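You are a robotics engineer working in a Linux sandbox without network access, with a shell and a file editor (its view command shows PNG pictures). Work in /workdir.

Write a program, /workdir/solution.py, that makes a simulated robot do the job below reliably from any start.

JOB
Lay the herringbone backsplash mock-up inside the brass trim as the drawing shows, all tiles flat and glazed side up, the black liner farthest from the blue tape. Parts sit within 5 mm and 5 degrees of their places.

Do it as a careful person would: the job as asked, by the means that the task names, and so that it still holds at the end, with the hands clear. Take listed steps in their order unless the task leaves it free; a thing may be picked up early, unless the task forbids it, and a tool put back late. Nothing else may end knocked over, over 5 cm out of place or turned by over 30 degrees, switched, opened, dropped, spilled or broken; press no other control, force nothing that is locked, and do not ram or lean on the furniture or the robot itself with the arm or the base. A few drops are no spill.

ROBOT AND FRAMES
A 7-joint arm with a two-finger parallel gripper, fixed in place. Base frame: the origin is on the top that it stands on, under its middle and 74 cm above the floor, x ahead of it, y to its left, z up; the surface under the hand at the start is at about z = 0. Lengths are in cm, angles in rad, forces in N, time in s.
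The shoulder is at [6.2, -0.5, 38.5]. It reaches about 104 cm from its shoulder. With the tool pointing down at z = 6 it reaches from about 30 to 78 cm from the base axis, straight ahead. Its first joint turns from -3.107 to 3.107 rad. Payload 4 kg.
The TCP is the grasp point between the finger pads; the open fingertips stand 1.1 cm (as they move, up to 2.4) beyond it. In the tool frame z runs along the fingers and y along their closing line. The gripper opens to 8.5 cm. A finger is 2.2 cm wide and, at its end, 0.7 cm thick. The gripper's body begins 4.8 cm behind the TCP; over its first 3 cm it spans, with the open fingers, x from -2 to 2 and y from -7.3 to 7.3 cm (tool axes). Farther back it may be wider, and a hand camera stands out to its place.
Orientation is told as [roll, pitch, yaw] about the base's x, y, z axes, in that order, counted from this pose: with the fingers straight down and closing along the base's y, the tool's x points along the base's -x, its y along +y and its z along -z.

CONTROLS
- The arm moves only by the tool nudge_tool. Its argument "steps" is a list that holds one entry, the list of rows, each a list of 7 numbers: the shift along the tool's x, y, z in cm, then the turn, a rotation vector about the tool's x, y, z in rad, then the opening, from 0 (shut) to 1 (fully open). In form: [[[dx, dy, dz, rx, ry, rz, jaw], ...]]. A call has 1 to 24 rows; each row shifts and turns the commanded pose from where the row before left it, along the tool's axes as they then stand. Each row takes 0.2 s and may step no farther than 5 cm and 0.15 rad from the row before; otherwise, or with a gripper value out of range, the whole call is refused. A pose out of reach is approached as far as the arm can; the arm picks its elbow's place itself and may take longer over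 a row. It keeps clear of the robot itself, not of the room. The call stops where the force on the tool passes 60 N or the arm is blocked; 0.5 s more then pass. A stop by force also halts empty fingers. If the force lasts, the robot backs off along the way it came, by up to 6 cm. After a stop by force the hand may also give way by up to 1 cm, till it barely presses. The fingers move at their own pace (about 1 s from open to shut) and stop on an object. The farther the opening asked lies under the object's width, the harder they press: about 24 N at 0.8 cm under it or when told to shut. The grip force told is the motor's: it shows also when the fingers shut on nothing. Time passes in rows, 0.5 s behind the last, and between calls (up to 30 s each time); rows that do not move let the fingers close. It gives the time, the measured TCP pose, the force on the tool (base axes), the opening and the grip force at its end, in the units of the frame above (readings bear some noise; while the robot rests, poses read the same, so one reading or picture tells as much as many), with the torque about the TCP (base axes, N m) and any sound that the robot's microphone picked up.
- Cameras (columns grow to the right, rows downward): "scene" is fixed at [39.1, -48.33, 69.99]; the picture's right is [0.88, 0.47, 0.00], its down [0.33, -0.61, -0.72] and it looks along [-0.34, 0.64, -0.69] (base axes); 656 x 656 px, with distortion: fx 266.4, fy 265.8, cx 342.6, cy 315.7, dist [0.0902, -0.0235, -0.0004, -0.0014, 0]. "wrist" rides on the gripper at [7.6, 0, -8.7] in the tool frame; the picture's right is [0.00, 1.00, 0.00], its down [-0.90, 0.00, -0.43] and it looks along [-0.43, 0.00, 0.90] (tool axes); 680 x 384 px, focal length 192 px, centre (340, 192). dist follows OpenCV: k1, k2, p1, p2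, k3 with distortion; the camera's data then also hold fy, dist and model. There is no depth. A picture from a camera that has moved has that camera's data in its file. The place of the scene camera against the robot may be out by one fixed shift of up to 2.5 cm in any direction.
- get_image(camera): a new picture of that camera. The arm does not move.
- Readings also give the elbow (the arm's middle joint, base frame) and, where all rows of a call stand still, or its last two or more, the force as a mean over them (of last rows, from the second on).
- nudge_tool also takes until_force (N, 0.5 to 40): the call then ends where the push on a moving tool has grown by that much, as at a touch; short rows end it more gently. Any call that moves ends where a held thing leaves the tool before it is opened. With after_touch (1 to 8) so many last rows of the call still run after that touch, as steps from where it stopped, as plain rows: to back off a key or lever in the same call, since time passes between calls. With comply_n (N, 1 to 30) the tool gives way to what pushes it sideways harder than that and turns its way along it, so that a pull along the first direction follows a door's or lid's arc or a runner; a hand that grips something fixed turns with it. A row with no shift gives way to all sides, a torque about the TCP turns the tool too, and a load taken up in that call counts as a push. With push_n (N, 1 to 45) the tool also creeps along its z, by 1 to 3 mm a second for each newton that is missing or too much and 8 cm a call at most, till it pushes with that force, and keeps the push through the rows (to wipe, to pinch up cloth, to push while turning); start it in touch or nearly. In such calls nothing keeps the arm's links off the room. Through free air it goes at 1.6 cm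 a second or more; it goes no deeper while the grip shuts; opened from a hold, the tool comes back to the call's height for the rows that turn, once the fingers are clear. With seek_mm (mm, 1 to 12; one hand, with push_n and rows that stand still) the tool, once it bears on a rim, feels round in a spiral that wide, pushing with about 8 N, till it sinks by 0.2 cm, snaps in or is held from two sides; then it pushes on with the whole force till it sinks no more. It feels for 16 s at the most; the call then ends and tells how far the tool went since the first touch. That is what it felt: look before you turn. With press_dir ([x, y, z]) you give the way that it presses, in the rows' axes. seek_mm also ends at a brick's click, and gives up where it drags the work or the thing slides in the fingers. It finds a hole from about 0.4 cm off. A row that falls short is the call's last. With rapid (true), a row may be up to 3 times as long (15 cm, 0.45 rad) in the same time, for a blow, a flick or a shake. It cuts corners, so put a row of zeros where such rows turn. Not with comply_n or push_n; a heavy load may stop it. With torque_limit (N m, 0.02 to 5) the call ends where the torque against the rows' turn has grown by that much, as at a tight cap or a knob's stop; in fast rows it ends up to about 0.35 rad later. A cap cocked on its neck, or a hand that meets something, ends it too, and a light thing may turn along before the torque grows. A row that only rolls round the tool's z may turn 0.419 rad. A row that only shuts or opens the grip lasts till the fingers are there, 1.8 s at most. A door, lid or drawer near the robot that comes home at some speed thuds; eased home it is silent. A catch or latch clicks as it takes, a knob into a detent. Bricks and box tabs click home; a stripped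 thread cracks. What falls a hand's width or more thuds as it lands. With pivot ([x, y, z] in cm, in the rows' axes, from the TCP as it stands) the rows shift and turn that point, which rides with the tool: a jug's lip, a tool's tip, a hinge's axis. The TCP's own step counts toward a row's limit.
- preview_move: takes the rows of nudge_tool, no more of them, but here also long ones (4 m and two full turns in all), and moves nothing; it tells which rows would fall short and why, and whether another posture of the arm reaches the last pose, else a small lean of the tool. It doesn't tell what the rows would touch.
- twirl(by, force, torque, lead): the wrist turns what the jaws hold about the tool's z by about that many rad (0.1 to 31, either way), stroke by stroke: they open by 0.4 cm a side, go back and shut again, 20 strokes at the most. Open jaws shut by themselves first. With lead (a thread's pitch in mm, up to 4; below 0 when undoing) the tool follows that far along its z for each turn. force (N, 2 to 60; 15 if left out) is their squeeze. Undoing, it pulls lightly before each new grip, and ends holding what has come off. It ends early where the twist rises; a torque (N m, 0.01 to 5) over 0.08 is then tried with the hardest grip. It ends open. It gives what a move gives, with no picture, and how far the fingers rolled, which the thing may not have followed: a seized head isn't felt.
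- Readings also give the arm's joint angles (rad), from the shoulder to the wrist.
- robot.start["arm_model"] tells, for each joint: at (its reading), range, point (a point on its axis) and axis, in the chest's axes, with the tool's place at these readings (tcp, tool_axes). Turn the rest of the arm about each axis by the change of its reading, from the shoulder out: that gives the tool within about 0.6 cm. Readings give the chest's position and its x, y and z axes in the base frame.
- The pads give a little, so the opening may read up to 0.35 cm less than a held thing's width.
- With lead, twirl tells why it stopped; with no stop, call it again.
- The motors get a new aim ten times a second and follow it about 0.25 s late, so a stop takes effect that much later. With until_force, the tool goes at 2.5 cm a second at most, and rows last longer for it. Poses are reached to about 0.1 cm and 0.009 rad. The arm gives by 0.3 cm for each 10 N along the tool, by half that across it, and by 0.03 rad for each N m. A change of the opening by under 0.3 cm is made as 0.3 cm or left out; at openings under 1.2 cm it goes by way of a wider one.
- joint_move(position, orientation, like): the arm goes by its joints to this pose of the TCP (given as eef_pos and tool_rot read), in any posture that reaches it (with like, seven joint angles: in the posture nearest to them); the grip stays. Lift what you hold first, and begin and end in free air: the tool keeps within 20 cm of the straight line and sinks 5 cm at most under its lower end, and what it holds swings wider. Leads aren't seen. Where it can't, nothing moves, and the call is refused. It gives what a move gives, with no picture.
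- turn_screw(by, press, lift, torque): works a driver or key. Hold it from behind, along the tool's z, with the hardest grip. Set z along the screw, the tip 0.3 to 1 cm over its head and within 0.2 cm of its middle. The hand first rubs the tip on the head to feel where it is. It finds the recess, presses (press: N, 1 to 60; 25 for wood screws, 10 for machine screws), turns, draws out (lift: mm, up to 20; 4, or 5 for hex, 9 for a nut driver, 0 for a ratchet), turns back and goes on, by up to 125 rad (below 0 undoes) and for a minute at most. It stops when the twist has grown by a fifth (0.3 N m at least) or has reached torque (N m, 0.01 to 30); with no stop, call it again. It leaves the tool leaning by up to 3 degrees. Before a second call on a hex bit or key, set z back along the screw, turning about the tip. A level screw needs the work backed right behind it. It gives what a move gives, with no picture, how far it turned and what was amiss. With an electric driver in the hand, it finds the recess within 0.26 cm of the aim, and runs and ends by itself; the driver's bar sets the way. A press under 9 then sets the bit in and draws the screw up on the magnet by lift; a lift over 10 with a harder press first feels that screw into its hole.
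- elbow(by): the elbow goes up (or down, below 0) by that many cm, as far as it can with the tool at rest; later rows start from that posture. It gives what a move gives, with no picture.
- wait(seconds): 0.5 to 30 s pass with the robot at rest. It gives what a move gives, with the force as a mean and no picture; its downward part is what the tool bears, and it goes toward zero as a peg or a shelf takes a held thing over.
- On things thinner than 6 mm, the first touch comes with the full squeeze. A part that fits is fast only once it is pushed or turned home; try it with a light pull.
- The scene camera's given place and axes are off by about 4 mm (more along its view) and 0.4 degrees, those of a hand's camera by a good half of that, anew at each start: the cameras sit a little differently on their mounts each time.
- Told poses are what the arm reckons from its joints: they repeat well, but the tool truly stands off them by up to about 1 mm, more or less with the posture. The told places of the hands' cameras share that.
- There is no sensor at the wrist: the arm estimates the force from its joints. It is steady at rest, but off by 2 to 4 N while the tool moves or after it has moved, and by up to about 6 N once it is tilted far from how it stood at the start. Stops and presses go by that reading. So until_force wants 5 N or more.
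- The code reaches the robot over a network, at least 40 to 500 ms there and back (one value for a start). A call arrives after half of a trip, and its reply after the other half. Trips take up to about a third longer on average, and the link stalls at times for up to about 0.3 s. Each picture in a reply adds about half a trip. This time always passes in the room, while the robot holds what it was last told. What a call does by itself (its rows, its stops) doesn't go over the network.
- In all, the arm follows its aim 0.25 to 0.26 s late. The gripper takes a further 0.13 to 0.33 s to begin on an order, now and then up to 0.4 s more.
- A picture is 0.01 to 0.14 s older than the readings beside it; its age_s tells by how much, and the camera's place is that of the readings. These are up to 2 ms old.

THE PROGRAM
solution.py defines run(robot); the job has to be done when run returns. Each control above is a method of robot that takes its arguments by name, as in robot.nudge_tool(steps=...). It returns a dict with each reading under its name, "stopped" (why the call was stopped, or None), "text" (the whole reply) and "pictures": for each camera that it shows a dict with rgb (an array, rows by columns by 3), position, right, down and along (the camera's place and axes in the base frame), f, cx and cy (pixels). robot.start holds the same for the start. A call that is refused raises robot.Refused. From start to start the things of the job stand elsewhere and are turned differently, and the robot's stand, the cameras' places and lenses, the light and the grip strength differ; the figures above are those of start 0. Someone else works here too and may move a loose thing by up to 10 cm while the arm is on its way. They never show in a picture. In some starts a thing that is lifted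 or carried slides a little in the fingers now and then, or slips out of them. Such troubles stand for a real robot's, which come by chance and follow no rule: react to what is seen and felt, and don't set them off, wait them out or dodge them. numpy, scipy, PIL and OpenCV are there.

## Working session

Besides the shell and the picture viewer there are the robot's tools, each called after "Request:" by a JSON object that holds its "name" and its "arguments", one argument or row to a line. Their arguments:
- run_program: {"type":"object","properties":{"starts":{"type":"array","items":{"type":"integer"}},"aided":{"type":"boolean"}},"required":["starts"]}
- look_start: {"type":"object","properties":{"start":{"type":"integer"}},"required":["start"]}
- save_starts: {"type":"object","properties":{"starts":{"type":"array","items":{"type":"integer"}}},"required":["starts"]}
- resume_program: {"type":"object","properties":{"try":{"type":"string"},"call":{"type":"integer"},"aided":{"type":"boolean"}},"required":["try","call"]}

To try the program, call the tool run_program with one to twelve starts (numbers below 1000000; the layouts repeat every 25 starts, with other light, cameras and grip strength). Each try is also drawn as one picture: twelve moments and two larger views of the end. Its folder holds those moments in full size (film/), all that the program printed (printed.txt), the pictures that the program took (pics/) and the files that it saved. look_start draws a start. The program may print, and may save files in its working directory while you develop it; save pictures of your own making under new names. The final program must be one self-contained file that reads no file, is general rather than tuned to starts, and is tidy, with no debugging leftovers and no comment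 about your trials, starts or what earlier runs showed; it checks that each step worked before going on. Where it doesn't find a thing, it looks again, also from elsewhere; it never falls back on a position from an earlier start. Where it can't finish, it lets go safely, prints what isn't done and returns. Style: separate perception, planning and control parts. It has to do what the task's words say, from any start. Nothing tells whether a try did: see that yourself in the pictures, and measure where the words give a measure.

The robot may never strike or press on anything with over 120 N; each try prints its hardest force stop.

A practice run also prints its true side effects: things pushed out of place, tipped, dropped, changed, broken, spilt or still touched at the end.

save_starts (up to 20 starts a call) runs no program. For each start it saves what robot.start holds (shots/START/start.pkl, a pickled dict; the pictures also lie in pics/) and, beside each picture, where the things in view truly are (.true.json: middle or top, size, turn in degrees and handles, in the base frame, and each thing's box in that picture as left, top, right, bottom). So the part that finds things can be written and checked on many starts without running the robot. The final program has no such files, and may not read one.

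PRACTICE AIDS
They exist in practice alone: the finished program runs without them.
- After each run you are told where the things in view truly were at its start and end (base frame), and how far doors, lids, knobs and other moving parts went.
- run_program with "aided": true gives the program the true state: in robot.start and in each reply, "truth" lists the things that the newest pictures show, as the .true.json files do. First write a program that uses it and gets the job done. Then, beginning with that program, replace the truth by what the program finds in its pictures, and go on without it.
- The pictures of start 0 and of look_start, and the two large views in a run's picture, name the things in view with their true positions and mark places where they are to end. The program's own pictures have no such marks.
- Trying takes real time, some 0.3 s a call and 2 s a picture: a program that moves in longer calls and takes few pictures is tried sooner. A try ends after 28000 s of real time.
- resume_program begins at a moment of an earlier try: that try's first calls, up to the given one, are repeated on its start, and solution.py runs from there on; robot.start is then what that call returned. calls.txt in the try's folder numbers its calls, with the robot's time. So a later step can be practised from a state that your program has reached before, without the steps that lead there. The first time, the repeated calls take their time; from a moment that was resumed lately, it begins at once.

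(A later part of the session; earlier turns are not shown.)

```bash
cd /workdir && cat src/e_plan.py
```

```text
# ----------------------------------------------------------------------------- planning

PITCH = 5.15          # tiles are laid a little closer than drawn, which leaves room for the last ones
MARGIN = 0.15         # between the trim and the first row or column
CROWDING = 0.15       # how far a laid tile may reach into the room of the next ones
BITES = {"long": 0.3, "square": 0.3, "liner": 0.8}    # height of the fingertips over a part's bottom
FINGER_GAP = 0.07     # between the fingertips and what lies under them as a part is let go
LIFT_OFF = 2.2        # how far the hand rises straight up before it goes sideways
HOVER = 2.5           # the height from which the fingers come down for a shove


@dataclass(eq=False)
class Slot:
    """A place in the board's frame: drawn is where the drawing has its middle, place the part as it is
    to be laid, and part the one that lies there."""
    place: Part
    drawn: np.ndarray
    part: Part = None
    settled: bool = False

    def __str__(self):
        x, y = self.drawn
        return f"the {self.place.colour} {self.place.kind} part at {x:+.0f}, {y:+.0f} cm from the board's middle"

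    def takes(self, part):
        return (part.kind, part.colour) == (self.place.kind, self.place.colour)


def plan_slots(pattern, side):
    """The slots in laying order: from one corner by the tape, so that each part comes to lie against
    its neighbours from the far side and from side (1: the right, -1: the left). The liner is last."""
    def inward(cell):
        return (cell[0] if side > 0 else COLUMNS - 1 - cell[0]), cell[1]

    waiting = [(colour, [inward(cell) for cell in cells]) for colour, cells in pattern]
    slots, filled = [], set()
    while waiting:
        ready = [(colour, cells) for colour, cells in waiting
                 if all(below in filled or below in cells or min(below) < 0
                        for i, j in cells for below in ((i - 1, j), (i, j - 1)))]
        colour, cells = min(ready, key=lambda tile: min(cell[::-1] for cell in tile[1]))
        waiting.remove((colour, cells))
        filled.update(cells)
        laid, drawn = (((np.mean(cells, 0) + 0.5) * pitch + margin - FIELD_HALF) * (side, 1)
                       for pitch, margin in ((PITCH, MARGIN), (CELL, 0.05)))
        kind = "long" if len(cells) == 2 else "square"
        upright = cells[0][1] != cells[-1][1]
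        slots.append(Slot(Part(kind, colour, pose((*laid, SIZES[kind][2]), upright * np.pi / 2)), drawn))
    _, width, height = SIZES["liner"]
    middle = np.array([0, FIELD_HALF[1] - width / 2 - 0.1])
    return slots + [Slot(Part("liner", "black", pose((0, middle[1] - 0.08, height))), middle)]


def tool_pose(position, heading, lean=0.0):
    """Fingers down and the camera towards heading; a positive lean points the fingers towards it too."""
    return pose(position, heading, -lean) @ np.diag([1.0, -1, -1, 1])


def backed_off(tool, distance):
    return tool @ pose((0, 0, -distance))


def twist_of(tool):
    """About the angle of the last joint: zero with the camera on the outer side."""
    return wrap(yaw_of(tool) - polar(backed_off(tool, HAND)[:3, 3])[1])


def reach_left(tool):
    """How far a pose lies inside the arm's range, below zero outside it."""
    wrist = backed_off(tool, HAND)[:3, 3]
    span = np.linalg.norm(wrist - SHOULDER)
    return min(span - 24.75, 71.8 - span, polar(wrist)[0] - 12, 10 * (2.45 - abs(twist_of(tool))))


def in_reach(tool):
    return reach_left(tool) > 0


def upright_posture(tool):
    """Joint angles near those that reach this pose with the elbow straight up."""
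    wrist = backed_off(tool, HAND)[:3, 3]
    (radius, azimuth), span = polar(wrist), np.linalg.norm(wrist - SHOULDER)
    elbow = np.arccos(np.clip((span ** 2 - UPPER_ARM ** 2 - FOREARM ** 2) / (2 * UPPER_ARM * FOREARM), -1, 1))
    shoulder = np.arctan2(radius, wrist[2] - SHOULDER[2]) - np.arctan2(
        FOREARM * np.sin(elbow), UPPER_ARM + FOREARM * np.cos(elbow))
    pointing = np.arctan2(tool[:2, 2] @ (np.cos(azimuth), np.sin(azimuth)), -tool[2, 2])
    return [azimuth, shoulder, 0.0, elbow, 0.0, np.pi - shoulder - elbow - pointing, twist_of(tool)]


def hand_points(opening):
    """Points on the gripper, its cameras and the wrist in the tool frame."""
    boxes = [((-2, -6.5, -8), (2, 6.5, -5)), ((-6, -2.5, -12), (3, 2.5, -7)), ((3, -4.5, -11.5), (9.7, 4.5, -8.3)),
             ((-4.5, -4.7, -18), (8, 4.7, -14)), ((-4, -4, -30), (4, 4, -22))]
    return np.vstack(gripper_pieces(opening) + [box_points(low, high, 4) for low, high in boxes])


def finger_prints(tool, narrow, wide):
    """Points on the last 1.5 cm of both fingers as they move between two openings."""
    tip = fingertip(narrow)
    points = np.vstack([box_points((-1.15, narrow / 2 + 0.05, tip - 1.5), (1.15, wide / 2 + thickness + 0.05, end), 0.4)
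                        for thickness, end in ((TIP_THICKNESS, tip), (FINGER_THICKNESS, tip - TIP_LENGTH))])
    return apply(tool, np.vstack([points, points * (1, -1, 1)]))


class World:
    """What is known about the table: the board, the easel and the parts."""

    def __init__(self, board, sheet, pattern):
        self.board, self.easel = board, easel_frame(sheet)
        self.side = 1 if local(board, SHOULDER)[0] < 0 else -1
        self.home = np.array([-self.side, -1])                # towards the corner that is laid first
        self.slots = plan_slots(pattern, self.side)
        self.parts = []
        self.on_top = apply(board, rectangle(BOARD_HALF))     # points known to be over the table
        self.blocked = []                                     # poses of the tool that it failed to get to

    @property
    def loose(self):
        return [part for part in self.parts if all(part is not slot.part for slot in self.slots)]

    def without(self, part):
        other = copy.copy(self)
        other.parts = [known for known in self.parts if known is not part]
        return other

    def off_board(self, points):
        return box_distance(local(self.board, points)[..., :2], -BOARD_HALF, BOARD_HALF)

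    def clearance(self, points):
        """How far the points stay from the robot's stand and from the easel."""
        beside = local(self.easel, points)
        before = beside[..., 2] * np.cos(SHEET_TILT) - (beside[..., 1] - EASEL[0][1]) * np.sin(SHEET_TILT)
        easel = np.maximum(box_distance(beside, *EASEL), before).min()
        return min(easel - 0.5, *(box_distance(points, low, high).min() for low, high in STAND))

    def floor(self, points, margin=0.1):
        """The height of the highest thing under each point."""
        off_field = box_distance(local(self.board, points)[..., :2], -FIELD_HALF, FIELD_HALF)
        on_trim = np.abs(off_field - TRIM_WIDTH / 2) < TRIM_WIDTH / 2 + margin
        heights = (self.off_board(points) < margin) * self.board[2, 3] + on_trim * TRIM_HEIGHT
        for part in self.parts:
            heights = np.maximum(heights, (part.distance(points) < margin) * part.top)
        return heights

    def headroom(self, points, margin=0.1):
        """How far the points could sink before one of them touches something."""
        return np.min(points[:, 2] - self.floor(points, margin))

    def overlaps(self, part):
        """Whether a part lies on or under something other than the table."""
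        return self.without(part).floor(part.points(1), -0.2).max() > 0

    def covering(self, part):
        """The parts that stand out over a part so near it that they may hide its edges."""
        return [other for other in self.without(part).parts if other.kind != "liner"
                and other.top > part.top + 0.4 and part.distance(other.points(1)).min() < 1]

    def could_lie(self, part):
        """Whether a part would rest on something there without cutting into the board or another part."""
        points = part.points(0.6)
        depth = self.board[2, 3] * (self.off_board(points) < -0.4) - points[:, 2]
        return depth.max() < 0.45 and self.headroom(points, 0.3) < 0.5 and all(
            np.linalg.norm(part.pose[:3, 3] - other.pose[:3, 3]) > 0.8
            and box_distance(local(other.pose, points), *other.box).min() > -0.45 for other in self.parts)

    def riding_side(self, part):
        """The outward direction of the side on which a part rests on the trim or on another part, or None."""
        others = self.without(part)
        base = others.floor(part.points(1), -0.3).min()
        options = [(0.0, None)]
        for edge in box_edges(part.box[1][:2], np.zeros(3), part.box[0][2], None, None):
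            side, opposite = (apply(part.pose, edge.points * (sign, sign, 1)) for sign in (1, -1))
            ledge = others.floor(side).max() - base
            rise = side[:, 2].mean() - np.clip(opposite[:, 2].mean(), base - 0.1, base + 0.25)
            if ledge > 0.3 and rise > 0.6 * ledge:
                options.append((rise, part.pose[:3, :3] @ edge.outward))
        return max(options, key=lambda option: option[0])[1]

    def misfit(self, slot, part):
        """The shift in the board's frame that would bring a part to a slot, and how far it is turned."""
        seen = between(self.board, part.turned_like(self.board @ slot.place.pose))
        return slot.place.pose[:2, 3] - seen[:2, 3], abs(wrap(yaw_of(seen) - yaw_of(slot.place.pose)))

    def lies_right(self, slot):
        shift, turn = self.misfit(slot, slot.part)
        off_drawing = np.linalg.norm(slot.place.pose[:2, 3] - shift - slot.drawn)
        return off_drawing < 0.4 and turn < 0.06 and self.riding_side(slot.part) is None

    def crowds(self, slot):
        """Whether a part lies so far out of its slot that it takes room from those still to be laid."""
        shift, _ = self.misfit(slot, slot.part)
        return max(shift * self.home) > CROWDING and not all(other.part for other in self.slots)

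    def lies_near(self, slot, part):
        """Whether a part could be pushed to a slot from where it lies."""
        (x, y), turn = self.misfit(slot, part)
        lift = part.pose[2, 3] - self.board[2, 3] - SIZES[part.kind][2]
        return abs(x) < 1.2 and -14 < y < 1.2 and turn < 0.15 and lift < 0.8

    def admits(self, tool, opening):
        return (in_reach(tool) and self.clearance(apply(tool, hand_points(opening))) > 0.6
                and not any(is_near(tool, blocked, 0.7, 0.12) for blocked in self.blocked))


@dataclass
class Grip:
    tool: np.ndarray
    opening: float
    final: bool       # whether the part can be laid from this grip, or has to be set down first


def plan_grip(world, part):
    """The best way to take a part, or None: upright and by its middle if possible."""
    _, width, height = SIZES[part.kind]
    world, options = world.without(part), []
    on_table = part.top < height + 0.1
    shifts = {"long": (0, 1.5, -1.5, 3, -3), "square": (0, 0.8, -0.8), "liner": (2.5, 3.5, 0, -2.5, 5, -5)}[part.kind]
    for turn, (rank, shift), step in itertools.product(part.turns, enumerate(shifts), range(-10, 11)):
        lean = 0.075 * step
        bites = (0.25,) if lean else BITES[part.kind] + np.array([0, 0.2, 0.4])
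        for bite, gap in itertools.product(bites, (0.7, 0.35, 0.2)):
            final = on_table and bite == BITES[part.kind] and rank < (2 if part.kind == "liner" else 3)
            touch = part.pose @ turn @ tool_pose((shift, 0, bite - height + 1.1 * abs(np.sin(lean))), 0, lean)
            tool = backed_off(touch, fingertip(width))
            cost = (5 * (not final) + 6 * abs(lean) + 0.5 * abs(shift - shifts[0]) + 6 * (0.7 - gap)
                    + 0.2 * abs(twist_of(tool)) + 0.5 * bite)
            options.append((cost, Grip(tool, width + 2 * gap, final)))
    for _, grip in sorted(options, key=lambda option: option[0]):
        way = [backed_off(grip.tool, back) for back in (0, 3.5, 7)] + [raised(grip.tool, LIFT_OFF)]
        if (all(world.admits(tool, grip.opening) for tool in way)
                and world.headroom(finger_prints(grip.tool, width, grip.opening)) > 0.08):
            return grip
    return None


def plan_hold(world, part, held, target):
    """The pose like target (or turned to look the same) in which the arm can best hold the part, or None.
    held is the part's pose in the tool frame."""
    width, options = SIZES[part.kind][1], []
    for turn in part.turns:
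        tool = target @ turn @ np.linalg.inv(held)
        if all(world.admits(raised(tool, up), width + 1) for up in (0, 3, 6)):
            floor = world.without(part).floor(finger_prints(tool, width, width + 0.8)).max()
            options.append((floor + 0.2 * abs(twist_of(tool)), target @ turn))
    return min(options, key=lambda option: option[0])[1] if options else None


def plan_put_down(world, slot, part, held):
    """Where to let the part go, in the board's frame: in its slot or, where the arm does not reach that,
    farther from the tape and a little aside, from where it can be pushed home. None if there is no such place."""
    room = FIELD_HALF[0] - (world.side * slot.place.points()[:, 0]).max()
    for lane in (0, *np.arange(2.0, 16, 0.5)):
        aside = np.clip(room - 0.15, 0, 0.4 if lane > 4 else 0.1) * (lane > 0)
        target = plan_hold(world, part, held, world.board @ pose((aside * world.side, lane, 0)) @ slot.place.pose)
        if target is not None:
            return between(world.board, target)
    return None


def plan_descent(world, part, held, place):
    """The part's way into its place, in the board's frame: over it, down beside it, across to its
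    neighbours and down to where it is let go. The liner first dips the end that is farther from the
    fingers and butts it against the trim."""
    others, width = world.without(part), SIZES[part.kind][1]
    prints = finger_prints(world.board @ place @ np.linalg.inv(held), width, width + 0.8)
    drop = max(0.1, FINGER_GAP - others.headroom(prints))
    inward = world.side
    if part.kind == "liner":
        inward, place = np.sign(place[0, 0]), place @ pose((-0.15, 0, 0))
    aside = pose((0.5 * inward, 0.45, 0)) @ place
    glide = max(drop, 0.28 - others.headroom(part.at(world.board @ aside).points(0.4), 0.05))
    across, down = [raised(place, glide)], raised(place, drop)
    if part.kind == "liner":
        down = down @ pose(pitch=(0.05 - drop) / part.box[1][0])
        across = [pose((0.5 * inward, 0, 0)) @ step for step in (across[0], down)] + [down]
    return raised(aside, 2.0), raised(aside, glide), across, down


def plan_rest(world, part, held):
    """A free spot on the table, a little way off, from which the held part can be taken upright; or None."""
    table = cv2.convexHull(world.on_top[:, :2].astype(np.float32))
    start, options = part.pose, []
    for radius, azimuth, twist in itertools.product(range(30, 66, 3), np.arange(-2.2, 2.2, 0.08), (0, 0.8, -0.8, 1.5)):
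        spot = pose(around(radius, azimuth, SIZES[part.kind][2]), azimuth + twist)
        shunned = any(np.linalg.norm(tool[:2, 3] - spot[:2, 3]) < 10 for tool in world.blocked)
        if cv2.pointPolygonTest(table, tuple(spot[:2, 3]), True) > -3 and not shunned:
            options.append((abs(np.linalg.norm(spot[:2, 3] - start[:2, 3]) - 12) + 4 * abs(twist), spot))
    low, high = np.array(part.box)
    room = box_points(low - (1, 3.2, 0), high + (1, 3.2, 0), 1)
    for _, spot in sorted(options, key=lambda option: option[0]):
        if world.without(part).floor(apply(spot, room), 0.6).max() == 0 and world.clearance(apply(spot, room)) > 3:
            target = plan_hold(world, part, held, spot)
            if target is not None:
                return target
    return None


@dataclass
class Shove:
    path: list        # the tool's poses, from the part on
    opening: float
    way: np.ndarray   # how the part is to move
    on_top: bool = False      # whether the fingers take it along by pressing on its face


def plan_shove(world, part, direction, distance, drift=np.zeros(3)):
    """A push that moves a part by distance along a level direction, and at the end also by drift across it;
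    or None. It is made with the edges of the open fingers, else with the back of the closed ones."""
    world, corners = world.without(part), part.points()
    half = np.array(part.box[1][:2])
    axis = np.argmax(np.abs(direction @ part.pose[:3, :2]))
    face = part.pose[:3, 3] - direction * half[axis]
    run_up = 0.5 + np.max((face - corners) @ direction)
    bottom, top = np.sort(corners[np.argsort(corners @ direction)[:4], 2])[1:3]

    def pusher(travel, lowest):
        if quarter % 2:
            ahead = FINGER_THICKNESS - 0.2 if top - lowest > TIP_LENGTH else TIP_THICKNESS
        else:
            ahead = 1.1 * np.cos(lean) + max(-np.tan(lean) * (1 - quarter), 0) * (top - lowest)
        tip = np.r_[(face + direction * (travel - ahead))[:2], lowest + 1.1 * abs(np.sin(lean))]
        heading = np.arctan2(direction[1], direction[0]) + quarter * np.pi / 2
        return backed_off(tool_pose(tip, heading, lean), fingertip(opening))

    inward = direction[:2] @ (face - SHOULDER)[:2] < 0
    for quarters in ((2, 0) if inward else (0, 2)), (1, 3):
        for lean, quarter in itertools.product(sorted(np.linspace(-0.6, 0.6, 25), key=abs), quarters):
            opening = 0.0 if quarter % 2 else float(np.clip(2 * (half[1 - axis] - FINGER_THICKNESS) - 0.7, 0, 6))
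            if not in_reach(pusher(distance, bottom)):
                continue
            prints = [finger_prints(pusher(at, 0), opening, opening) for at in np.linspace(-run_up, distance, 12)]
            lowest = max(-world.headroom(np.vstack(prints)), bottom) + 0.2
            if quarter % 2 and top - lowest < TIP_LENGTH + 0.25:
                lowest = max(lowest, top - TIP_LENGTH + 0.1)
            path = [pusher(travel, lowest) for travel in (-run_up, max(distance - 2, 0), distance)]
            path[-1] = pose(drift) @ path[-1]
            way = [*path, raised(path[0], HOVER), raised(path[0], 4), backed_off(path[-1], 6)]
            if lowest + 2.2 * abs(np.sin(lean)) * (lean * (1 - quarter) > 0 or quarter % 2) < top - 0.2 and all(
                    world.admits(tool, opening) for tool in way):
                return Shove(path, opening, direction * distance + drift)
    return None


def plan_drag(world, part, way):
    """A move of a tile under the closed fingertips, which needs no room beside it; or None."""
    for lean, eighth in itertools.product(sorted(np.linspace(-0.45, 0.45, 13), key=abs), (0, 1, -1, 2, -2)):
        heading = polar(part.pose[:3, 3])[1] + eighth * np.pi / 4
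        start = tool_pose(part.pose[:3, 3], heading, lean) @ pose((1.1 * np.sign(round(lean, 3)), 0, -fingertip(0)))
        path = [start, pose(way) @ start]
        if all(world.admits(tool, 0) for tool in (*path, raised(start, HOVER), backed_off(path[1], 6))):
            return Shove(path, 0.0, way, on_top=True)
    return None


def plan_move(world, part, direction, distance, drift=np.zeros(3)):
    """A shove from the side or, for a tile that cannot be got at from there, a drag; or None."""
    shove = plan_shove(world, part, direction, distance, drift)
    return shove if shove or part.kind == "liner" else plan_drag(world, part, direction * (distance + 0.1) + drift)


def plan_correction(world, slot, extra):
    """The shove that a tile needs most to lie flat in its slot, or None if it needs none or none can be made.
    A shove towards its neighbours, which stop it, goes farther by extra, given for both axes of the board."""
    (shift, turn), riding = world.misfit(slot, slot.part), world.riding_side(slot.part)
    axes = world.board[:3, :2]
    if riding is not None:
        axis = np.argmax(np.abs(riding @ axes))
        sign = -np.sign(riding @ axes[:, axis])
        return plan_move(world, slot.part, sign * axes[:, axis], max(sign * shift[axis], 0) + 0.12 + extra[axis])
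    for axis in np.argsort(-np.abs(shift)):
        homeward = shift[axis] * world.home[axis] > 0
        if abs(shift[axis]) > (CROWDING if homeward else 0.2) or turn > 0.035:
            limit = 0.3 * min(abs(shift[axis]), 2)
            drift = np.clip(shift[1 - axis], -limit, limit) * axes[:, 1 - axis]
            direction = np.copysign(1, shift[axis]) * axes[:, axis]
            shove = plan_move(world, slot.part, direction, abs(shift[axis]) + extra[axis] * homeward, drift)
            if shove:
                return shove
    return None


def plan_parting(world, slot):
    """For a tile that has caught on a neighbour's corner on its way to a slot: the shoves that move the two
    apart, each with its part."""
    place, moves = slot.place.at(world.board @ slot.place.pose), []
    for other in world.slots:
        if other.part and max(other.part.distance(part.points(0.3)).min() for part in (place, slot.part)) < 0.6:
            sign = world.side if other is slot else -world.side
            distance = sign * world.misfit(other, other.part)[0][0] + 0.25
            if distance > 0.12:
                moves.append((other.part, plan_move(world, other.part, sign * world.board[:3, 0], distance)))
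    return [move for move in moves if move[1]]


def plan_seating(world, slot):
    """The shove that takes the liner's higher end, or else its far side, off the trim; or None."""
    liner = slot.part
    rise, (_, shift) = liner.pose[2, 0], world.misfit(slot, liner)[0]
    if abs(rise) > 0.01:
        return plan_shove(world, liner, -np.sign(rise) * pose(yaw=yaw_of(liner.pose))[:3, 0], 0.35)
    if shift < 0.15:
        return plan_shove(world, liner, -world.board[:3, 1], max(-shift, 0) + 0.2)
    return None


def plan_freeing(world, part):
    """A shove after which a part that cannot be gripped now can be, or None."""
    others = world.without(part)
    quarters = (0, 2) if part.kind == "liner" else range(4)     # the liner would topple if pushed sideways
    for distance, quarter in itertools.product((2.5, 1.4, 4, 7, 10, 14, 19), quarters):
        heading = yaw_of(part.pose) + quarter * np.pi / 2
        direction = np.array([np.cos(heading), np.sin(heading), 0])
        way = [part.at(pose(direction * travel) @ part.pose) for travel in np.linspace(1, distance, int(distance) + 1)]
        if all(others.headroom(step.points(1), -0.15) > -0.3 for step in way) and plan_grip(others, way[-1]):
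            shove = plan_move(world, part, direction, distance)
            if shove:
                return shove
    return None


def can_be_taken(world, part):
    return bool(plan_grip(world, part) or plan_freeing(world, part))


def plan_touch(world, spot):
    """The heading with which the closed fingers can best come down on a spot."""
    headings = polar(spot)[1] + np.array([0, 0.8, -0.8, 1.6, -1.6, 2.3, -2.3])
    return max(headings, key=lambda heading: world.admits(raised(tool_pose(spot, heading), fingertip(0) - 0.6), 0))


def plan_turn(world):
    """The slot to work on, or None: the first that is not settled, unless a part rides on its neighbours."""
    def rides(slot):
        return bool(slot.part) and world.riding_side(slot.part) is not None

    return max((slot for slot in world.slots if not slot.settled), key=rides, default=None)


def plan_choice(world, slot):
    """The loose part to take next for a slot: the one that is easiest to bring there or, if that one is
    hemmed in, the neighbour that has to go first. None if no part for the slot is known."""
    def effort(part):
        grip = plan_grip(world, part)
        return grip is None, not (grip and grip.final), np.linalg.norm(part.pose[:2, 3] - world.board[:2, 3])

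    best = min(filter(slot.takes, world.loose), key=effort, default=None)
    if best is None or can_be_taken(world, best):
        return best
    neighbours = sorted(set(world.loose) - {best}, key=lambda part: best.distance(part.points(1)).min())
    return next((part for part in neighbours[:3] if can_be_taken(world.without(part), best)), best)


def plan_views(world, part, tool):
    """Two poses near tool that show the whole part ahead of the fingers from well apart."""
    corners, options = part.points(), []
    for eighth, ahead, beside in itertools.product(range(8), (1, 4, 7, 10), (0, 3.5, -3.5, 7, -7, 12, -12, 16, -16)):
        view = tool_pose((*part.pose[:2, 3], 11.5), yaw_of(part.pose) + eighth * np.pi / 4) @ pose((-ahead, beside, 0))
        x, y, _ = local(view, corners).T
        if x.min() > -4.5 and x.max() < 12.7 and np.abs(y).max() < 21 and in_reach(view):
            options.append((0.3 * abs(beside) + 3 * abs(twist_of(view) - twist_of(tool)), view))
    views = [view for _, view in sorted(options, key=lambda option: option[0]) if world.admits(view, FULL_OPENING)]
    eyes = [(view @ CAMERA)[:3, 3] for view in views]
    apart = [min(np.linalg.norm(eye - eyes[0]), 12) for eye in eyes]
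    return [views[0], views[int(np.argmax(apart))]] if views else []


def stance(tool):
    """A pose as radius, azimuth, height, turn against the azimuth, and lean."""
    radius, azimuth = polar(tool[:3, 3])
    wrist_azimuth = polar(backed_off(tool, HAND)[:3, 3])[1]
    turn = twist_of(tool) + wrap(wrist_azimuth - azimuth)
    return np.array([radius, azimuth, tool[2, 3], turn, np.arcsin(tool[2, 0])])


def tool_at(values):
    """The pose for a stance."""
    return tool_pose(around(*values[:3]), values[1] + values[3], values[4])


def arc(here, there):
    """Poses about 3 cm apart after one stance up to another."""
    count = int(np.linalg.norm((there - here) * (1, (here[0] + there[0]) / 2, 1, 25, 30)) / 3) + 1
    return [tool_at(values) for values in np.linspace(here, there, count + 1)[1:]]


def plan_route(world, start, goal, height, opening, load):
    """Legs from start to goal, each a list of poses: up to height, in short arcs round the stand, and
    down. load holds the points of a held part in the tool frame."""
    points = np.vstack([hand_points(opening), load])

    def room(tool):
        return np.array([world.clearance(apply(tool, points)), 0.3 * reach_left(tool)])

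    needed = np.min([(1.5, 0), room(start) - (0.2, 0.02), room(goal) - (0.2, 0.02)], 0)

    def margin(tools):
        return min(0, np.min([room(tool) - needed for tool in tools]))

    def lift(end, level):
        """The stances just over an end and at the level, drawn away from the stand if that is needed."""
        rise = max(level - end[2], 0)
        clear = end + (0, 0, min(rise, LIFT_OFF), 0, 0)
        tops = [end + (out, 0, rise, 0, 0) for out in (0, 2, 5, 9, -2)]
        return clear, max(tops, key=lambda top: margin(arc(clear, top)))

    options = []
    for rise in (0, 4, 10, 26):
        (clear_a, top_a), (clear_b, top_b) = (lift(stance(tool), height + rise) for tool in (start, goal))
        for radius, leaning in [(None, 0), *itertools.product((33, 40, 28, 50), (0, 1))]:
            detour = [np.r_[radius, top[1], height + rise, top[3], leaning * top[4]] for top in (top_a, top_b)]
            corners = [top_a, *(detour if radius else []), top_b]
            legs = [[tool_at(clear_a), tool_at(top_a)]]
            for here, there in zip(corners, corners[1:]):
                stops = np.linspace(here, there, int(np.max(np.abs(there - here) / (16, 1, 16, 5, 0.4))) + 2)
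                legs += [arc(a, b) for a, b in zip(stops, stops[1:])]
            legs.append([tool_at(clear_b), goal])
            options.append((margin(sum(legs, [])), legs))
            if options[-1][0] == 0:
                return legs
    return max(options, key=lambda option: option[0])[1]
```

```bash
cd /workdir && head -300 src/f_ctrl.py
```

```text
# ----------------------------------------------------------------------------- control

SURVEY_HEIGHT = 38.0
TRAVEL_HEIGHT = 9.5
PATIENCE = 32         # steps in a row that may pass without a part coming to lie right
FIRST_STATIONS = [(33, 1.05, 0), (45, 1.05, 0.35), (45, 0, 0.35), (33, 0, 0), (33, -1.05, 0), (45, -1.05, 0.35)]
OTHER_STATIONS = [(40, 1.55, 0.1), (58, 1.3, 0), (58, 0.55, 0.1), (58, -0.5, 0.1), (56, -1.2, 0), (36, -1.8, 0.1)]


class Unfinished(Exception):
    """The job cannot go on."""


class Setback(Exception):
    """A step did not work and is worth another try after a fresh look."""


class Arm:
    """Moves the tool to poses in the base frame. Keeps track of the pose last commanded (aim),
    of the part in the fingers (load) and of that part's pose in the tool frame (held)."""

    def __init__(self, robot):
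        self.robot, self.reading = robot, robot.start
        self.aim = self.measured
        self.jaw = min(1.0, self.opening / FULL_OPENING)
        self.load = self.held = None

    @property
    def measured(self):
        return pose(self.reading["eef_pos"], *self.reading["tool_rot"][::-1]) @ np.diag([-1.0, 1, -1, 1])

    @property
    def opening(self):
        return self.reading["opening"]

    def grips(self, part):
        return -0.45 < self.opening - SIZES[part.kind][1] < 0.25

    def holding_at(self, target):
        """The tool's pose that puts the load at target."""
        return target @ np.linalg.inv(self.held)

    def arrived(self, goal):
        """Takes in the reading after a move and tells whether the tool got to goal."""
        there = not self.reading["stopped"] and is_near(goal, self.measured, 0.5, 0.04)
        self.aim = goal if there else self.measured
        if self.load:
            self.load.pose = self.aim @ self.held
            if not self.grips(self.load):
                self.load.lost, self.load = True, None
                raise Setback("a part slipped out of the fingers")
        return there

    def follow(self, poses, step=4.0, opening=None, **options):
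        """Goes through the poses in straight lines; returns whether the last one was reached."""
        if opening is not None:
            self.jaw = min(1.0, opening / FULL_OPENING)
        path = [self.aim]
        for goal in poses:
            start, change = path[-1], vector_of(between(path[-1], goal))
            count = int(max(np.linalg.norm(change[:3]) / step, np.linalg.norm(change[3:]) / 0.14)) + 1
            path += [start @ motion(change * (index + 1) / count) for index in range(count)]
        for first in range(0, len(path) - 1, 24):
            stretch = path[first:first + 25]
            rows = [[*map(float, vector_of(between(a, b))), float(self.jaw)] for a, b in zip(stretch, stretch[1:])]
            self.reading = self.robot.nudge_tool(steps=[rows], **options)
            if not self.arrived(stretch[-1]):
                return False
        return True

    def set_opening(self, opening):
        self.follow([self.aim], opening=opening)

    def swing(self, goal):
        """Goes to a pose in free air by the joints, which keeps the elbow up and the wrist untwisted."""
        angles = Rotation.from_matrix(goal[:3, :3] @ np.diag([-1.0, 1, -1])).as_euler("xyz")
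        try:
            self.reading = self.robot.joint_move(position=goal[:3, 3].tolist(), orientation=angles.tolist(),
                                                 like=[float(angle) for angle in upright_posture(goal)])
        except self.robot.Refused:
            return False
        return self.arrived(goal)

    def travel(self, world, goal, opening=None):
        """Goes to goal over everything that lies on the table."""
        height, load = TRAVEL_HEIGHT, np.zeros((0, 3))
        if self.load:
            load = self.load.at(self.held).points(3)
            tops = [part.top for part in world.without(self.load).parts]
            height = max(tops + [world.board[2, 3] + TRIM_HEIGHT]) + 2.2 + load[:, 2].max()
        up, *arcs, down = plan_route(world, self.aim, goal, height, max(opening or 0, self.opening), load)
        self.follow(up, opening=opening)
        through = all(is_near(self.aim, leg[-1], 0.1, 0.01) or self.swing(leg[-1]) or self.follow(leg) for leg in arcs)
        if not (through and (is_near(self.aim, goal, 0.02, 0.002) or self.follow(down))):
            world.blocked.append(goal)
            raise Setback("the arm did not get through")

    def picture(self):
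        return self.robot.get_image(camera="wrist")["pictures"]["wrist"]


class Scout:
    """Takes the wrist camera round and keeps the world up to date."""

    def __init__(self, arm):
        self.arm = arm
        self.mount, self.screens = np.eye(4), []
        self.world = self.grey = None

    def look(self):
        view = View(self.arm.picture(), self.arm.opening, self.mount, self.screens)
        if not is_near(self.arm.aim, view.tool, 0.13, 0.011):
            self.arm.aim = view.tool
        return view

    def look_from(self, tool):
        self.arm.travel(self.world, tool, FULL_OPENING)
        return self.look()

    def look_from_above(self, stations):
        """Views from high up, at stations given as radius, azimuth and lean."""
        arm = self.arm
        if polar(arm.aim[:3, 3])[1] < 0:
            stations = stations[::-1]
        tools = [tool_pose(around(radius, azimuth, SURVEY_HEIGHT), azimuth, lean) for radius, azimuth, lean in stations]
        if not self.world:
            arm.follow([raised(arm.aim, max(SURVEY_HEIGHT + 1 - arm.aim[2, 3], 0))], opening=FULL_OPENING)
        views, missed = [], []
        for tool in tools:
            if self.go_to_station(tool):
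                views.append(self.look())
            else:
                missed.append(tool)
        return views + [self.look() for tool in missed if self.go_to_station(tool)]

    def go_to_station(self, tool):
        """Returns whether the tool got there."""
        if not self.world:
            return self.arm.swing(tool)
        try:
            self.arm.travel(self.world, tool, FULL_OPENING)
        except Setback:
            return False
        return True

    def look_at_board(self, turns=(1.5, -1.5)):
        """Close views of the board from several sides."""
        radius, azimuth = polar(self.world.board[:3, 3])
        return [self.look_from(tool_pose(around(max(radius, 28), azimuth, 17), azimuth + turn)) for turn in turns]

    def survey(self):
        """Finds the board, the drawing and the parts, and calibrates the camera on the trim."""
        views = self.look_from_above(FIRST_STATIONS)
        board = find_board(views)
        if board is None:
            views += self.look_from_above(OTHER_STATIONS)
            board = find_board(views)
        if board is None:
            raise Unfinished("the board was not found")
        board, self.mount, _ = calibrate(views, board)
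        sheet, pattern = self.read_drawing(board, views)
        self.screens = [easel_points(sheet)]
        self.world = world = World(board, sheet, pattern)
        views += self.look_at_board()
        world.board, self.mount, support = calibrate(views, board)
        if support < 0.6:
            raise Unfinished("the trim could not be measured")
        for view in views:
            view.calibrate(self.mount, self.screens)
        self.grey = board_grey(views, world.board)
        self.take_stock(views)
        world.on_top = np.vstack([world.on_top] + [part.points() for part in world.parts])
        return world

    def read_drawing(self, board, views):
        """Looks beyond the board from where a person would stand, then further round."""
        for turn, (y, lean) in itertools.product((0, 0.6, -0.6, 1.3, -1.3), ((2, 0.7), (8, 0.6), (15, 0.5))):
            spot = apply(board @ pose(yaw=turn), (0, y, SURVEY_HEIGHT))
            tool = tool_pose(spot, yaw_of(board) + np.pi / 2 + turn, lean)
            if in_reach(tool) and self.arm.swing(tool):
                views.append(self.look())
                found = find_drawing(views[-1])
                if found:
                    return found
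        raise Unfinished("the drawing could not be read")

    def on_table(self, part):
        return self.world.off_board(part.pose[:3, 3]) > 0 and self.world.clearance(part.pose[None, :3, 3]) > 0

    def take_stock(self, views):
        """Lists the parts that are still to be laid, looking again from elsewhere if some are missing."""
        world = self.world
        for again in (False, True):
            views = views + (self.look_from_above(OTHER_STATIONS) if again else [])
            open_slots = [slot for slot in world.slots if not slot.part]
            world.parts = [slot.part for slot in world.slots if slot.part]
            for part in find_parts(views, (20, 0), 80, self.grey, self.on_table):
                slot = next((slot for slot in open_slots if slot.takes(part)), None)
                if slot:
                    open_slots.remove(slot)
                    world.parts.append(part)
            if not open_slots:
                return

    def refresh(self, view, centre, half):
        """Updates the parts that lie free on the table round centre; returns those that were seen."""
        world = self.world
        free = [part for part in world.loose if not world.overlaps(part)]
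        found, seen = find_parts([view], centre, half, self.grey, self.on_table), []
        for moved in (False, True):
            for new in found:
                known = [(np.linalg.norm(part.pose[:2, 3] - new.pose[:2, 3]), part) for part in free
                         if part.kind == new.kind and part not in seen and (part.colour == new.colour or not moved)]
                distance, part = min(known, key=lambda option: option[0], default=(np.inf, None))
                if distance < (16 if moved else 2.5) and not world.without(part).overlaps(new):
                    part.pose = new.pose
                    seen.append(part)
        return seen

    def on_board(self, view):
        """The view with its camera moved so that the trim appears where the world has it."""
        board = self.world.board
        view.camera = board @ between(register(view, board, self.world.parts), view.camera)
        return view

    def fit(self, views, part):
        """Corrects the pose of a part that may lie askew; returns whether the pictures show it."""
        others, views = self.world.without(part), [view.without(self.world.covering(part)) for view in views]
        part.pose, support = fit_anyhow(views, part, others.parts)
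        floor = others.floor(part.points(1), -0.4)
        if np.ptp(floor) < 0.2 and self.world.riding_side(part) is None:
            level = part.flat_on(floor.max())
            flat, flat_support = fit_part(views, level, (0.3, 0.3, 0, 0, 0, 0.03), (4, 2), others.parts)
            if flat_support > 0.7 * support:
                part.pose, support = flat, max(support, flat_support)
        return is_seen(views, part, self.grey, support, 0.35)

    def measure(self, part):
        """Looks at a part on the board from two sides."""
        views = [self.on_board(self.look_from(tool)) for tool in plan_views(self.world, part, self.arm.aim)]
        if not (views and self.fit(views, part)):
            part.lost = True
            raise Setback("a part is not where it was put")

    def inspect(self):
        """Looks at everything that has been laid; slots whose parts do not lie right count as not settled.
        The liner only counts as settled once it has been felt."""
        views = [self.on_board(view) for view in self.look_at_board((2.2, 0.75, -0.75, -2.2))]
        for slot in self.world.slots:
            if slot.part:
                known = slot.part.pose
                if not self.fit(views, slot.part):
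                    slot.part.pose, slot.settled = known, False
                elif slot.settled or slot.part.kind != "liner":
                    slot.settled = self.world.lies_right(slot) and not self.world.crowds(slot)

    def locate(self, part):
        """Finds a lost part: near where it was, then on the board, and at last anywhere on the table.
        Places that earlier searches came up with in vain count for less."""
        world, others = self.world, self.world.without(part)
        for centre, height in ((part.pose, 5), (part.pose, 15), (world.board, 12)):
            guess = part.at(centre).flat_on(0)
            views = [self.look_from(raised(tool, height)) for tool in plan_views(world, guess, self.arm.aim)]
            strays = find_strays(views, guess, others.parts, world.board, self.grey) if views else []
            options = [(score - 0.2 * sum(np.linalg.norm(T[:2, 3] - spot) < 1.5 for spot in part.found_at), T)
                       for T, score in strays if others.could_lie(part.at(T))]
            if options:
                part.pose, part.lost = max(options, key=lambda option: option[0])[1], False
                self.fit(views, part)
                part.found_at.append(part.pose[:2, 3])
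                return True
        self.take_stock(self.look_from_above(FIRST_STATIONS))
        return False

    def confirm(self, part, view):
        """Corrects the pose of a part that is about to be gripped, or reports that it has gone."""
        seen, support = fit_part([view], part, (0.4, 0.3, 0, 0, 0, 0.04), (8, 4, 2), self.world.without(part).parts)
        may_be_rolled = part.found_at and colour_of([view], part.at(seen), self.grey) == "black"
        if support < 0.2 and not may_be_rolled:
            part.lost = True
            raise Setback("a part has been moved")
        part.pose = seen

    def take_up(self, part):
        """Measures how a part lies in the fingers that have just closed on it and centred it."""
        view = self.look()
        held = between(view.tool, part.turned_like(view.tool))
        centred = pose((held[0, 3], 0, held[2, 3]), 0, -np.arcsin(held[2, 0]), np.pi)
        part.pose, _ = fit_part([view], part.at(view.tool @ centred), (0.2, 0.05, 0, 0, 0, 0.005), (5, 3, 2))
        self.arm.load, self.arm.held = part, between(view.tool, part.pose)
        part.found_at.clear()

    def arm_error(self):
        """What has to be added to poses over the board for the arm's own error at this posture."""
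        board = self.world.board
        return register(self.look(), board, self.world.parts) @ np.linalg.inv(board)

    def check_load(self):
```

```bash
cd /workdir && tail -n +301 src/f_ctrl.py
```

```text
        """Looks whether the held part has slid in the fingers; returns the board's pose in that view."""
        arm, view = self.arm, self.look()
        part = arm.load
        part.pose = view.tool @ arm.held
        sag = (0.02, 0.005, 0.002) if part.kind == "liner" else (0.25, 0.005, 0.04)
        fits = [fit_part([view], part, (0.1, 0.02, *sag, 0.004), reaches) for reaches in ((3, 2), (12, 6, 3, 2))]
        seen, support = max(fits, key=lambda fit: fit[1])
        if np.abs(part.at(seen).points() - part.points()).max() > 0.2 and support > 0.3:
            part.pose, arm.held = seen, between(view.tool, seen)
        return register(view, self.world.board, self.world.parts)


class Tiler:
    """Does the job step by step and checks each step by sight or touch."""

    def __init__(self, robot):
        self.arm = Arm(robot)
        self.scout = Scout(self.arm)
        self.world = None
        self.touched = False      # whether the hand has been at the laid parts since they were last inspected
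        self.in_doubt = False     # whether something has gone wrong since then

    def feel(self, spot, heading, lowest):
        """Touches a spot with closed fingers; returns its height, or None if there is nothing down to lowest."""
        arm, touch = self.arm, raised(tool_pose(spot, heading), fingertip(0))
        arm.travel(self.world, raised(touch, 1.5), 0)
        if all(arm.follow([raised(touch, height)], step=step, until_force=6)
               for height, step in ((0.5, 0.2), (lowest - spot[2], 0.08))):
            return None
        return self.scout.look().tool[2, 3] - fingertip(0)

    def feel_board(self):
        board = self.world.board
        radius, azimuth = polar(board[:3, 3])
        felt = self.feel(around(max(radius, 27), azimuth, board[2, 3]), azimuth, BOARD_TOP - 0.6)
        board[2, 3] = np.clip(felt or BOARD_TOP, BOARD_TOP - 0.15, BOARD_TOP + 0.15)

    def feel_liner(self, liner):
        """Presses on the liner near both ends; returns whether it lies down on the board."""
        level, heights = self.world.board[2, 3] + SIZES["liner"][2], []
        for spot in apply(liner.pose, [(-9, 0, 0), (9, 0, 0)]):
            spot[2] = max(spot[2], level)
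            heights.append(self.feel(spot, plan_touch(self.world, spot), level - 0.6))
            if heights[-1] is None:
                liner.lost = True
                raise Setback("the liner is not where it was seen")
        liner.pose = pose((*liner.pose[:2, 3], np.mean(heights)), yaw_of(liner.pose), (heights[0] - heights[1]) / 18)
        return np.abs(np.array(heights) - level).max() < 0.15

    def reach_down(self, part, tool):
        """Lowers the fingers beside a part, stopping at a touch."""
        if not self.arm.follow([tool], until_force=9):
            self.world.blocked.append(tool)
            part.lost = True
            raise Setback("the fingers met something")

    def shove(self, part, shove):
        arm, path = self.arm, shove.path
        arm.travel(self.world, raised(path[0], HOVER), shove.opening)
        if self.world.off_board(part.pose[:3, 3]) < 0:
            path, self.touched = self.scout.arm_error() @ path, True
        start, *onward = path
        if shove.on_top:
            arm.follow([start], step=0.4, until_force=6)
            start = arm.aim
            arm.follow([start] * 4 + [pose(shove.way) @ start] * 2, step=0.25, push_n=10)
            part.pose, arm.aim = pose(shove.way) @ part.pose, arm.measured
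            arm.follow([backed_off(arm.aim, 6)])
            return
        self.reach_down(part, start)
        arm.follow(onward, step=0.5, until_force=16)
        direction = shove.way / np.linalg.norm(shove.way)
        short = max((onward[-1] - arm.aim)[:3, 3] @ direction, 0)
        part.pose = pose(shove.way - short * direction) @ part.pose
        away = pose(-0.4 * direction) @ arm.aim
        arm.follow([away, away, backed_off(away, 6)])

    def approach(self, part):
        """Brings the open fingers over a part, pushing it free first if need be; returns the grip."""
        arm, scout, world = self.arm, self.scout, self.world
        for _ in range(4):
            grip = plan_grip(world, part)
            if grip is None:
                if not scout.locate(part):
                    break
                freeing = None if plan_grip(world, part) else plan_freeing(world, part)
                if freeing:
                    self.shove(part, freeing)
                continue
            arm.travel(world, backed_off(grip.tool, 7), grip.opening)
            view = scout.look()
            if part not in scout.refresh(view, part.pose[:2, 3], 22):
                scout.confirm(part, view)
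            better = plan_grip(world, part)
            if better and is_near(grip.tool, better.tool, 3, 0.3):
                return better
        part.lost = True
        raise Setback("a part cannot be gripped")

    def pick(self, part):
        """Takes a part; returns whether it can be laid from this grip."""
        arm, scout = self.arm, self.scout
        grip = self.approach(part)
        on_part = between(part.pose, grip.tool)
        arm.follow([backed_off(grip.tool, 6), backed_off(grip.tool, 2)], opening=grip.opening)
        scout.confirm(part, scout.look())
        self.reach_down(part, part.pose @ on_part)
        scout.confirm(part, scout.look())
        arm.set_opening(max(SIZES[part.kind][1] - 1.5, 0))
        if not arm.grips(part):
            arm.set_opening(grip.opening)
            part.lost = True
            raise Setback("the grip missed")
        scout.take_up(part)
        return grip.final

    def let_go(self):
        arm = self.arm
        arm.load = None
        arm.set_opening(arm.opening + 0.8)
        arm.follow([backed_off(arm.aim, 2), backed_off(arm.aim, 6)])

    def set_aside(self):
        """Puts the held part down on a free spot of the table."""
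        arm, part = self.arm, self.arm.load
        target = plan_rest(self.world, part, arm.held)
        if target is None:
            raise Unfinished("there is no room to set a part down")
        arm.travel(self.world, arm.holding_at(raised(target, 2)))
        self.scout.check_load()
        arm.follow([arm.holding_at(raised(target, 0.05))], until_force=8)
        if part.pose[2, 3] > target[2, 3] + 0.7:
            self.world.blocked.append(arm.aim)
            raise Setback("something is in the way on the table")
        self.let_go()
        part.pose = target

    def lay(self, slot):
        """Brings the held part to its slot, or as near to it as the arm reaches."""
        arm, world, part = self.arm, self.world, self.arm.load
        place = plan_put_down(world, slot, part, arm.held)
        if place is None:
            raise Setback("the slot is out of reach with this grip")
        arm.travel(world, arm.holding_at(world.board @ plan_descent(world, part, arm.held, place)[0]))
        board = self.scout.check_load()
        over, beside, _, _ = plan_descent(world, part, arm.held, place)
        if not arm.follow([arm.holding_at(board @ step) for step in (over, beside)], step=0.5, until_force=10):
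            raise Setback("something is in the way on the board")
        board = self.scout.check_load()
        _, _, across, down = plan_descent(world, part, arm.held, place)
        arm.follow([arm.holding_at(board @ step) for step in across for _ in range(2)], step=0.3, until_force=15)
        arm.follow([arm.holding_at(board @ down)], step=0.2, until_force=10)
        self.let_go()
        slot.part, part.pose, self.touched = part, world.board @ place, True

    def nudge(self, part, shove):
        """Shoves a laid part and measures where it has got to."""
        self.shove(part, shove)
        self.scout.measure(part)

    def push_home(self, slot):
        """Moves a tile until it lies right or no further move is possible. A shove that falls short goes
        farther the next time."""
        world, extra = self.world, np.zeros(2)
        for attempt in range(5):
            good_enough = attempt > 1 and world.lies_right(slot) and not world.crowds(slot)
            shove = None if good_enough else plan_correction(world, slot, extra)
            if shove is None:
                break
            self.nudge(slot.part, shove)
            way = shove.way @ world.board[:3, :2]
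            axis = np.argmax(np.abs(way))
            short = world.misfit(slot, slot.part)[0][axis] * np.sign(way[axis])
            if short > 1:
                for part, shove in plan_parting(world, slot):
                    self.nudge(part, shove)
            else:
                extra[axis] += np.clip(short, 0.06, 0.25)

    def seat(self, slot):
        """Pushes the liner until it lies down on the board; returns whether it does."""
        for attempt in range(3):
            if self.feel_liner(slot.part):
                return True
            shove = plan_seating(self.world, slot) if attempt < 2 else None
            if shove is None:
                return False
            self.nudge(slot.part, shove)

    def settle(self, slot):
        """Checks the part in a slot and brings it home. One that stays askew is taken up again."""
        world, part = self.world, slot.part
        self.scout.measure(part)
        if part.kind == "liner":
            right = self.seat(slot) and world.lies_right(slot)
        else:
            self.push_home(slot)
            right = world.lies_right(slot)
        if not right and can_be_taken(world, part):
            slot.part = None
            raise Setback("a part does not go home")
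        slot.settled = True

    def find_again(self, part):
        """Finds a lost part, and counts it as laid if it lies by the next open slot."""
        world = self.world
        for slot in world.slots:
            if slot.part is part:
                slot.part, slot.settled = None, False
        slot = next(slot for slot in world.slots if not slot.part)
        if self.scout.locate(part) and slot.takes(part) and world.lies_near(slot, part):
            slot.part = part

    def fetch(self, slot):
        """Lays a loose part in a slot. One that is badly gripped or was only in the way stays in the hand."""
        part = plan_choice(self.world, slot)
        if part is None:
            missing = slot.place.at(self.world.board @ slot.place.pose)
            missing.lost = True
            self.world.parts.append(missing)
            raise Setback("a part is missing")
        if self.pick(part) and slot.takes(part):
            self.lay(slot)

    def next_step(self):
        """Does what is most pressing; returns whether the job is done."""
        world = self.world
        lost = [part for part in world.parts if part.lost]
        astray = [part for part in world.loose if world.off_board(part.points(1)).min() < -0.3]
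        slot = plan_turn(world)
        if self.arm.load:
            self.set_aside()
        elif lost:
            self.find_again(lost[0])
        elif astray:
            self.pick(max(astray, key=lambda part: part.top))
        elif self.in_doubt or (self.touched and slot is None):
            self.scout.inspect()
            self.touched = self.in_doubt = False
        elif slot is None:
            return True
        elif slot.part:
            self.settle(slot)
        else:
            self.fetch(slot)
        return False

    def prepare(self):
        """Takes in the scene, a second time if the arm is held up."""
        for last in (False, True):
            try:
                self.world = self.scout.survey()
                return self.feel_board()
            except Setback:
                if last:
                    raise

    def run(self):
        self.prepare()
        best, idle, trouble = 0, 0, "a part does not lie right"
        while idle < PATIENCE:
            try:
                if self.next_step():
                    return
            except Setback as setback:
                trouble, self.in_doubt = str(setback), any(slot.part for slot in self.world.slots)
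            done = sum(slot.settled for slot in self.world.slots)
            best, idle = max(best, done), 0 if done > best else idle + 1
        raise Unfinished(trouble)

    def leave(self):
        """Sets down what is in the fingers and takes the hand away, up from the work."""
        arm = self.arm
        if arm.load:
            try:
                self.set_aside()
            except (Setback, Unfinished):
                if arm.load:
                    arm.follow([raised(arm.aim, SIZES[arm.load.kind][2] - arm.load.top)], until_force=8)
                    self.let_go()
        arm.follow([backed_off(arm.aim, 3), raised(backed_off(arm.aim, 3), max(22 - arm.aim[2, 3], 0))])


def run(robot):
    tiler = Tiler(robot)
    try:
        tiler.run()
    except (Unfinished, Setback, robot.Refused) as trouble:
        print(f"Not finished: {trouble}.")
    for slot in tiler.world.slots if tiler.world else []:
        if not (slot.part and tiler.world.lies_right(slot)):
            print(f"Not in place: {slot}.")
    tiler.leave()
```

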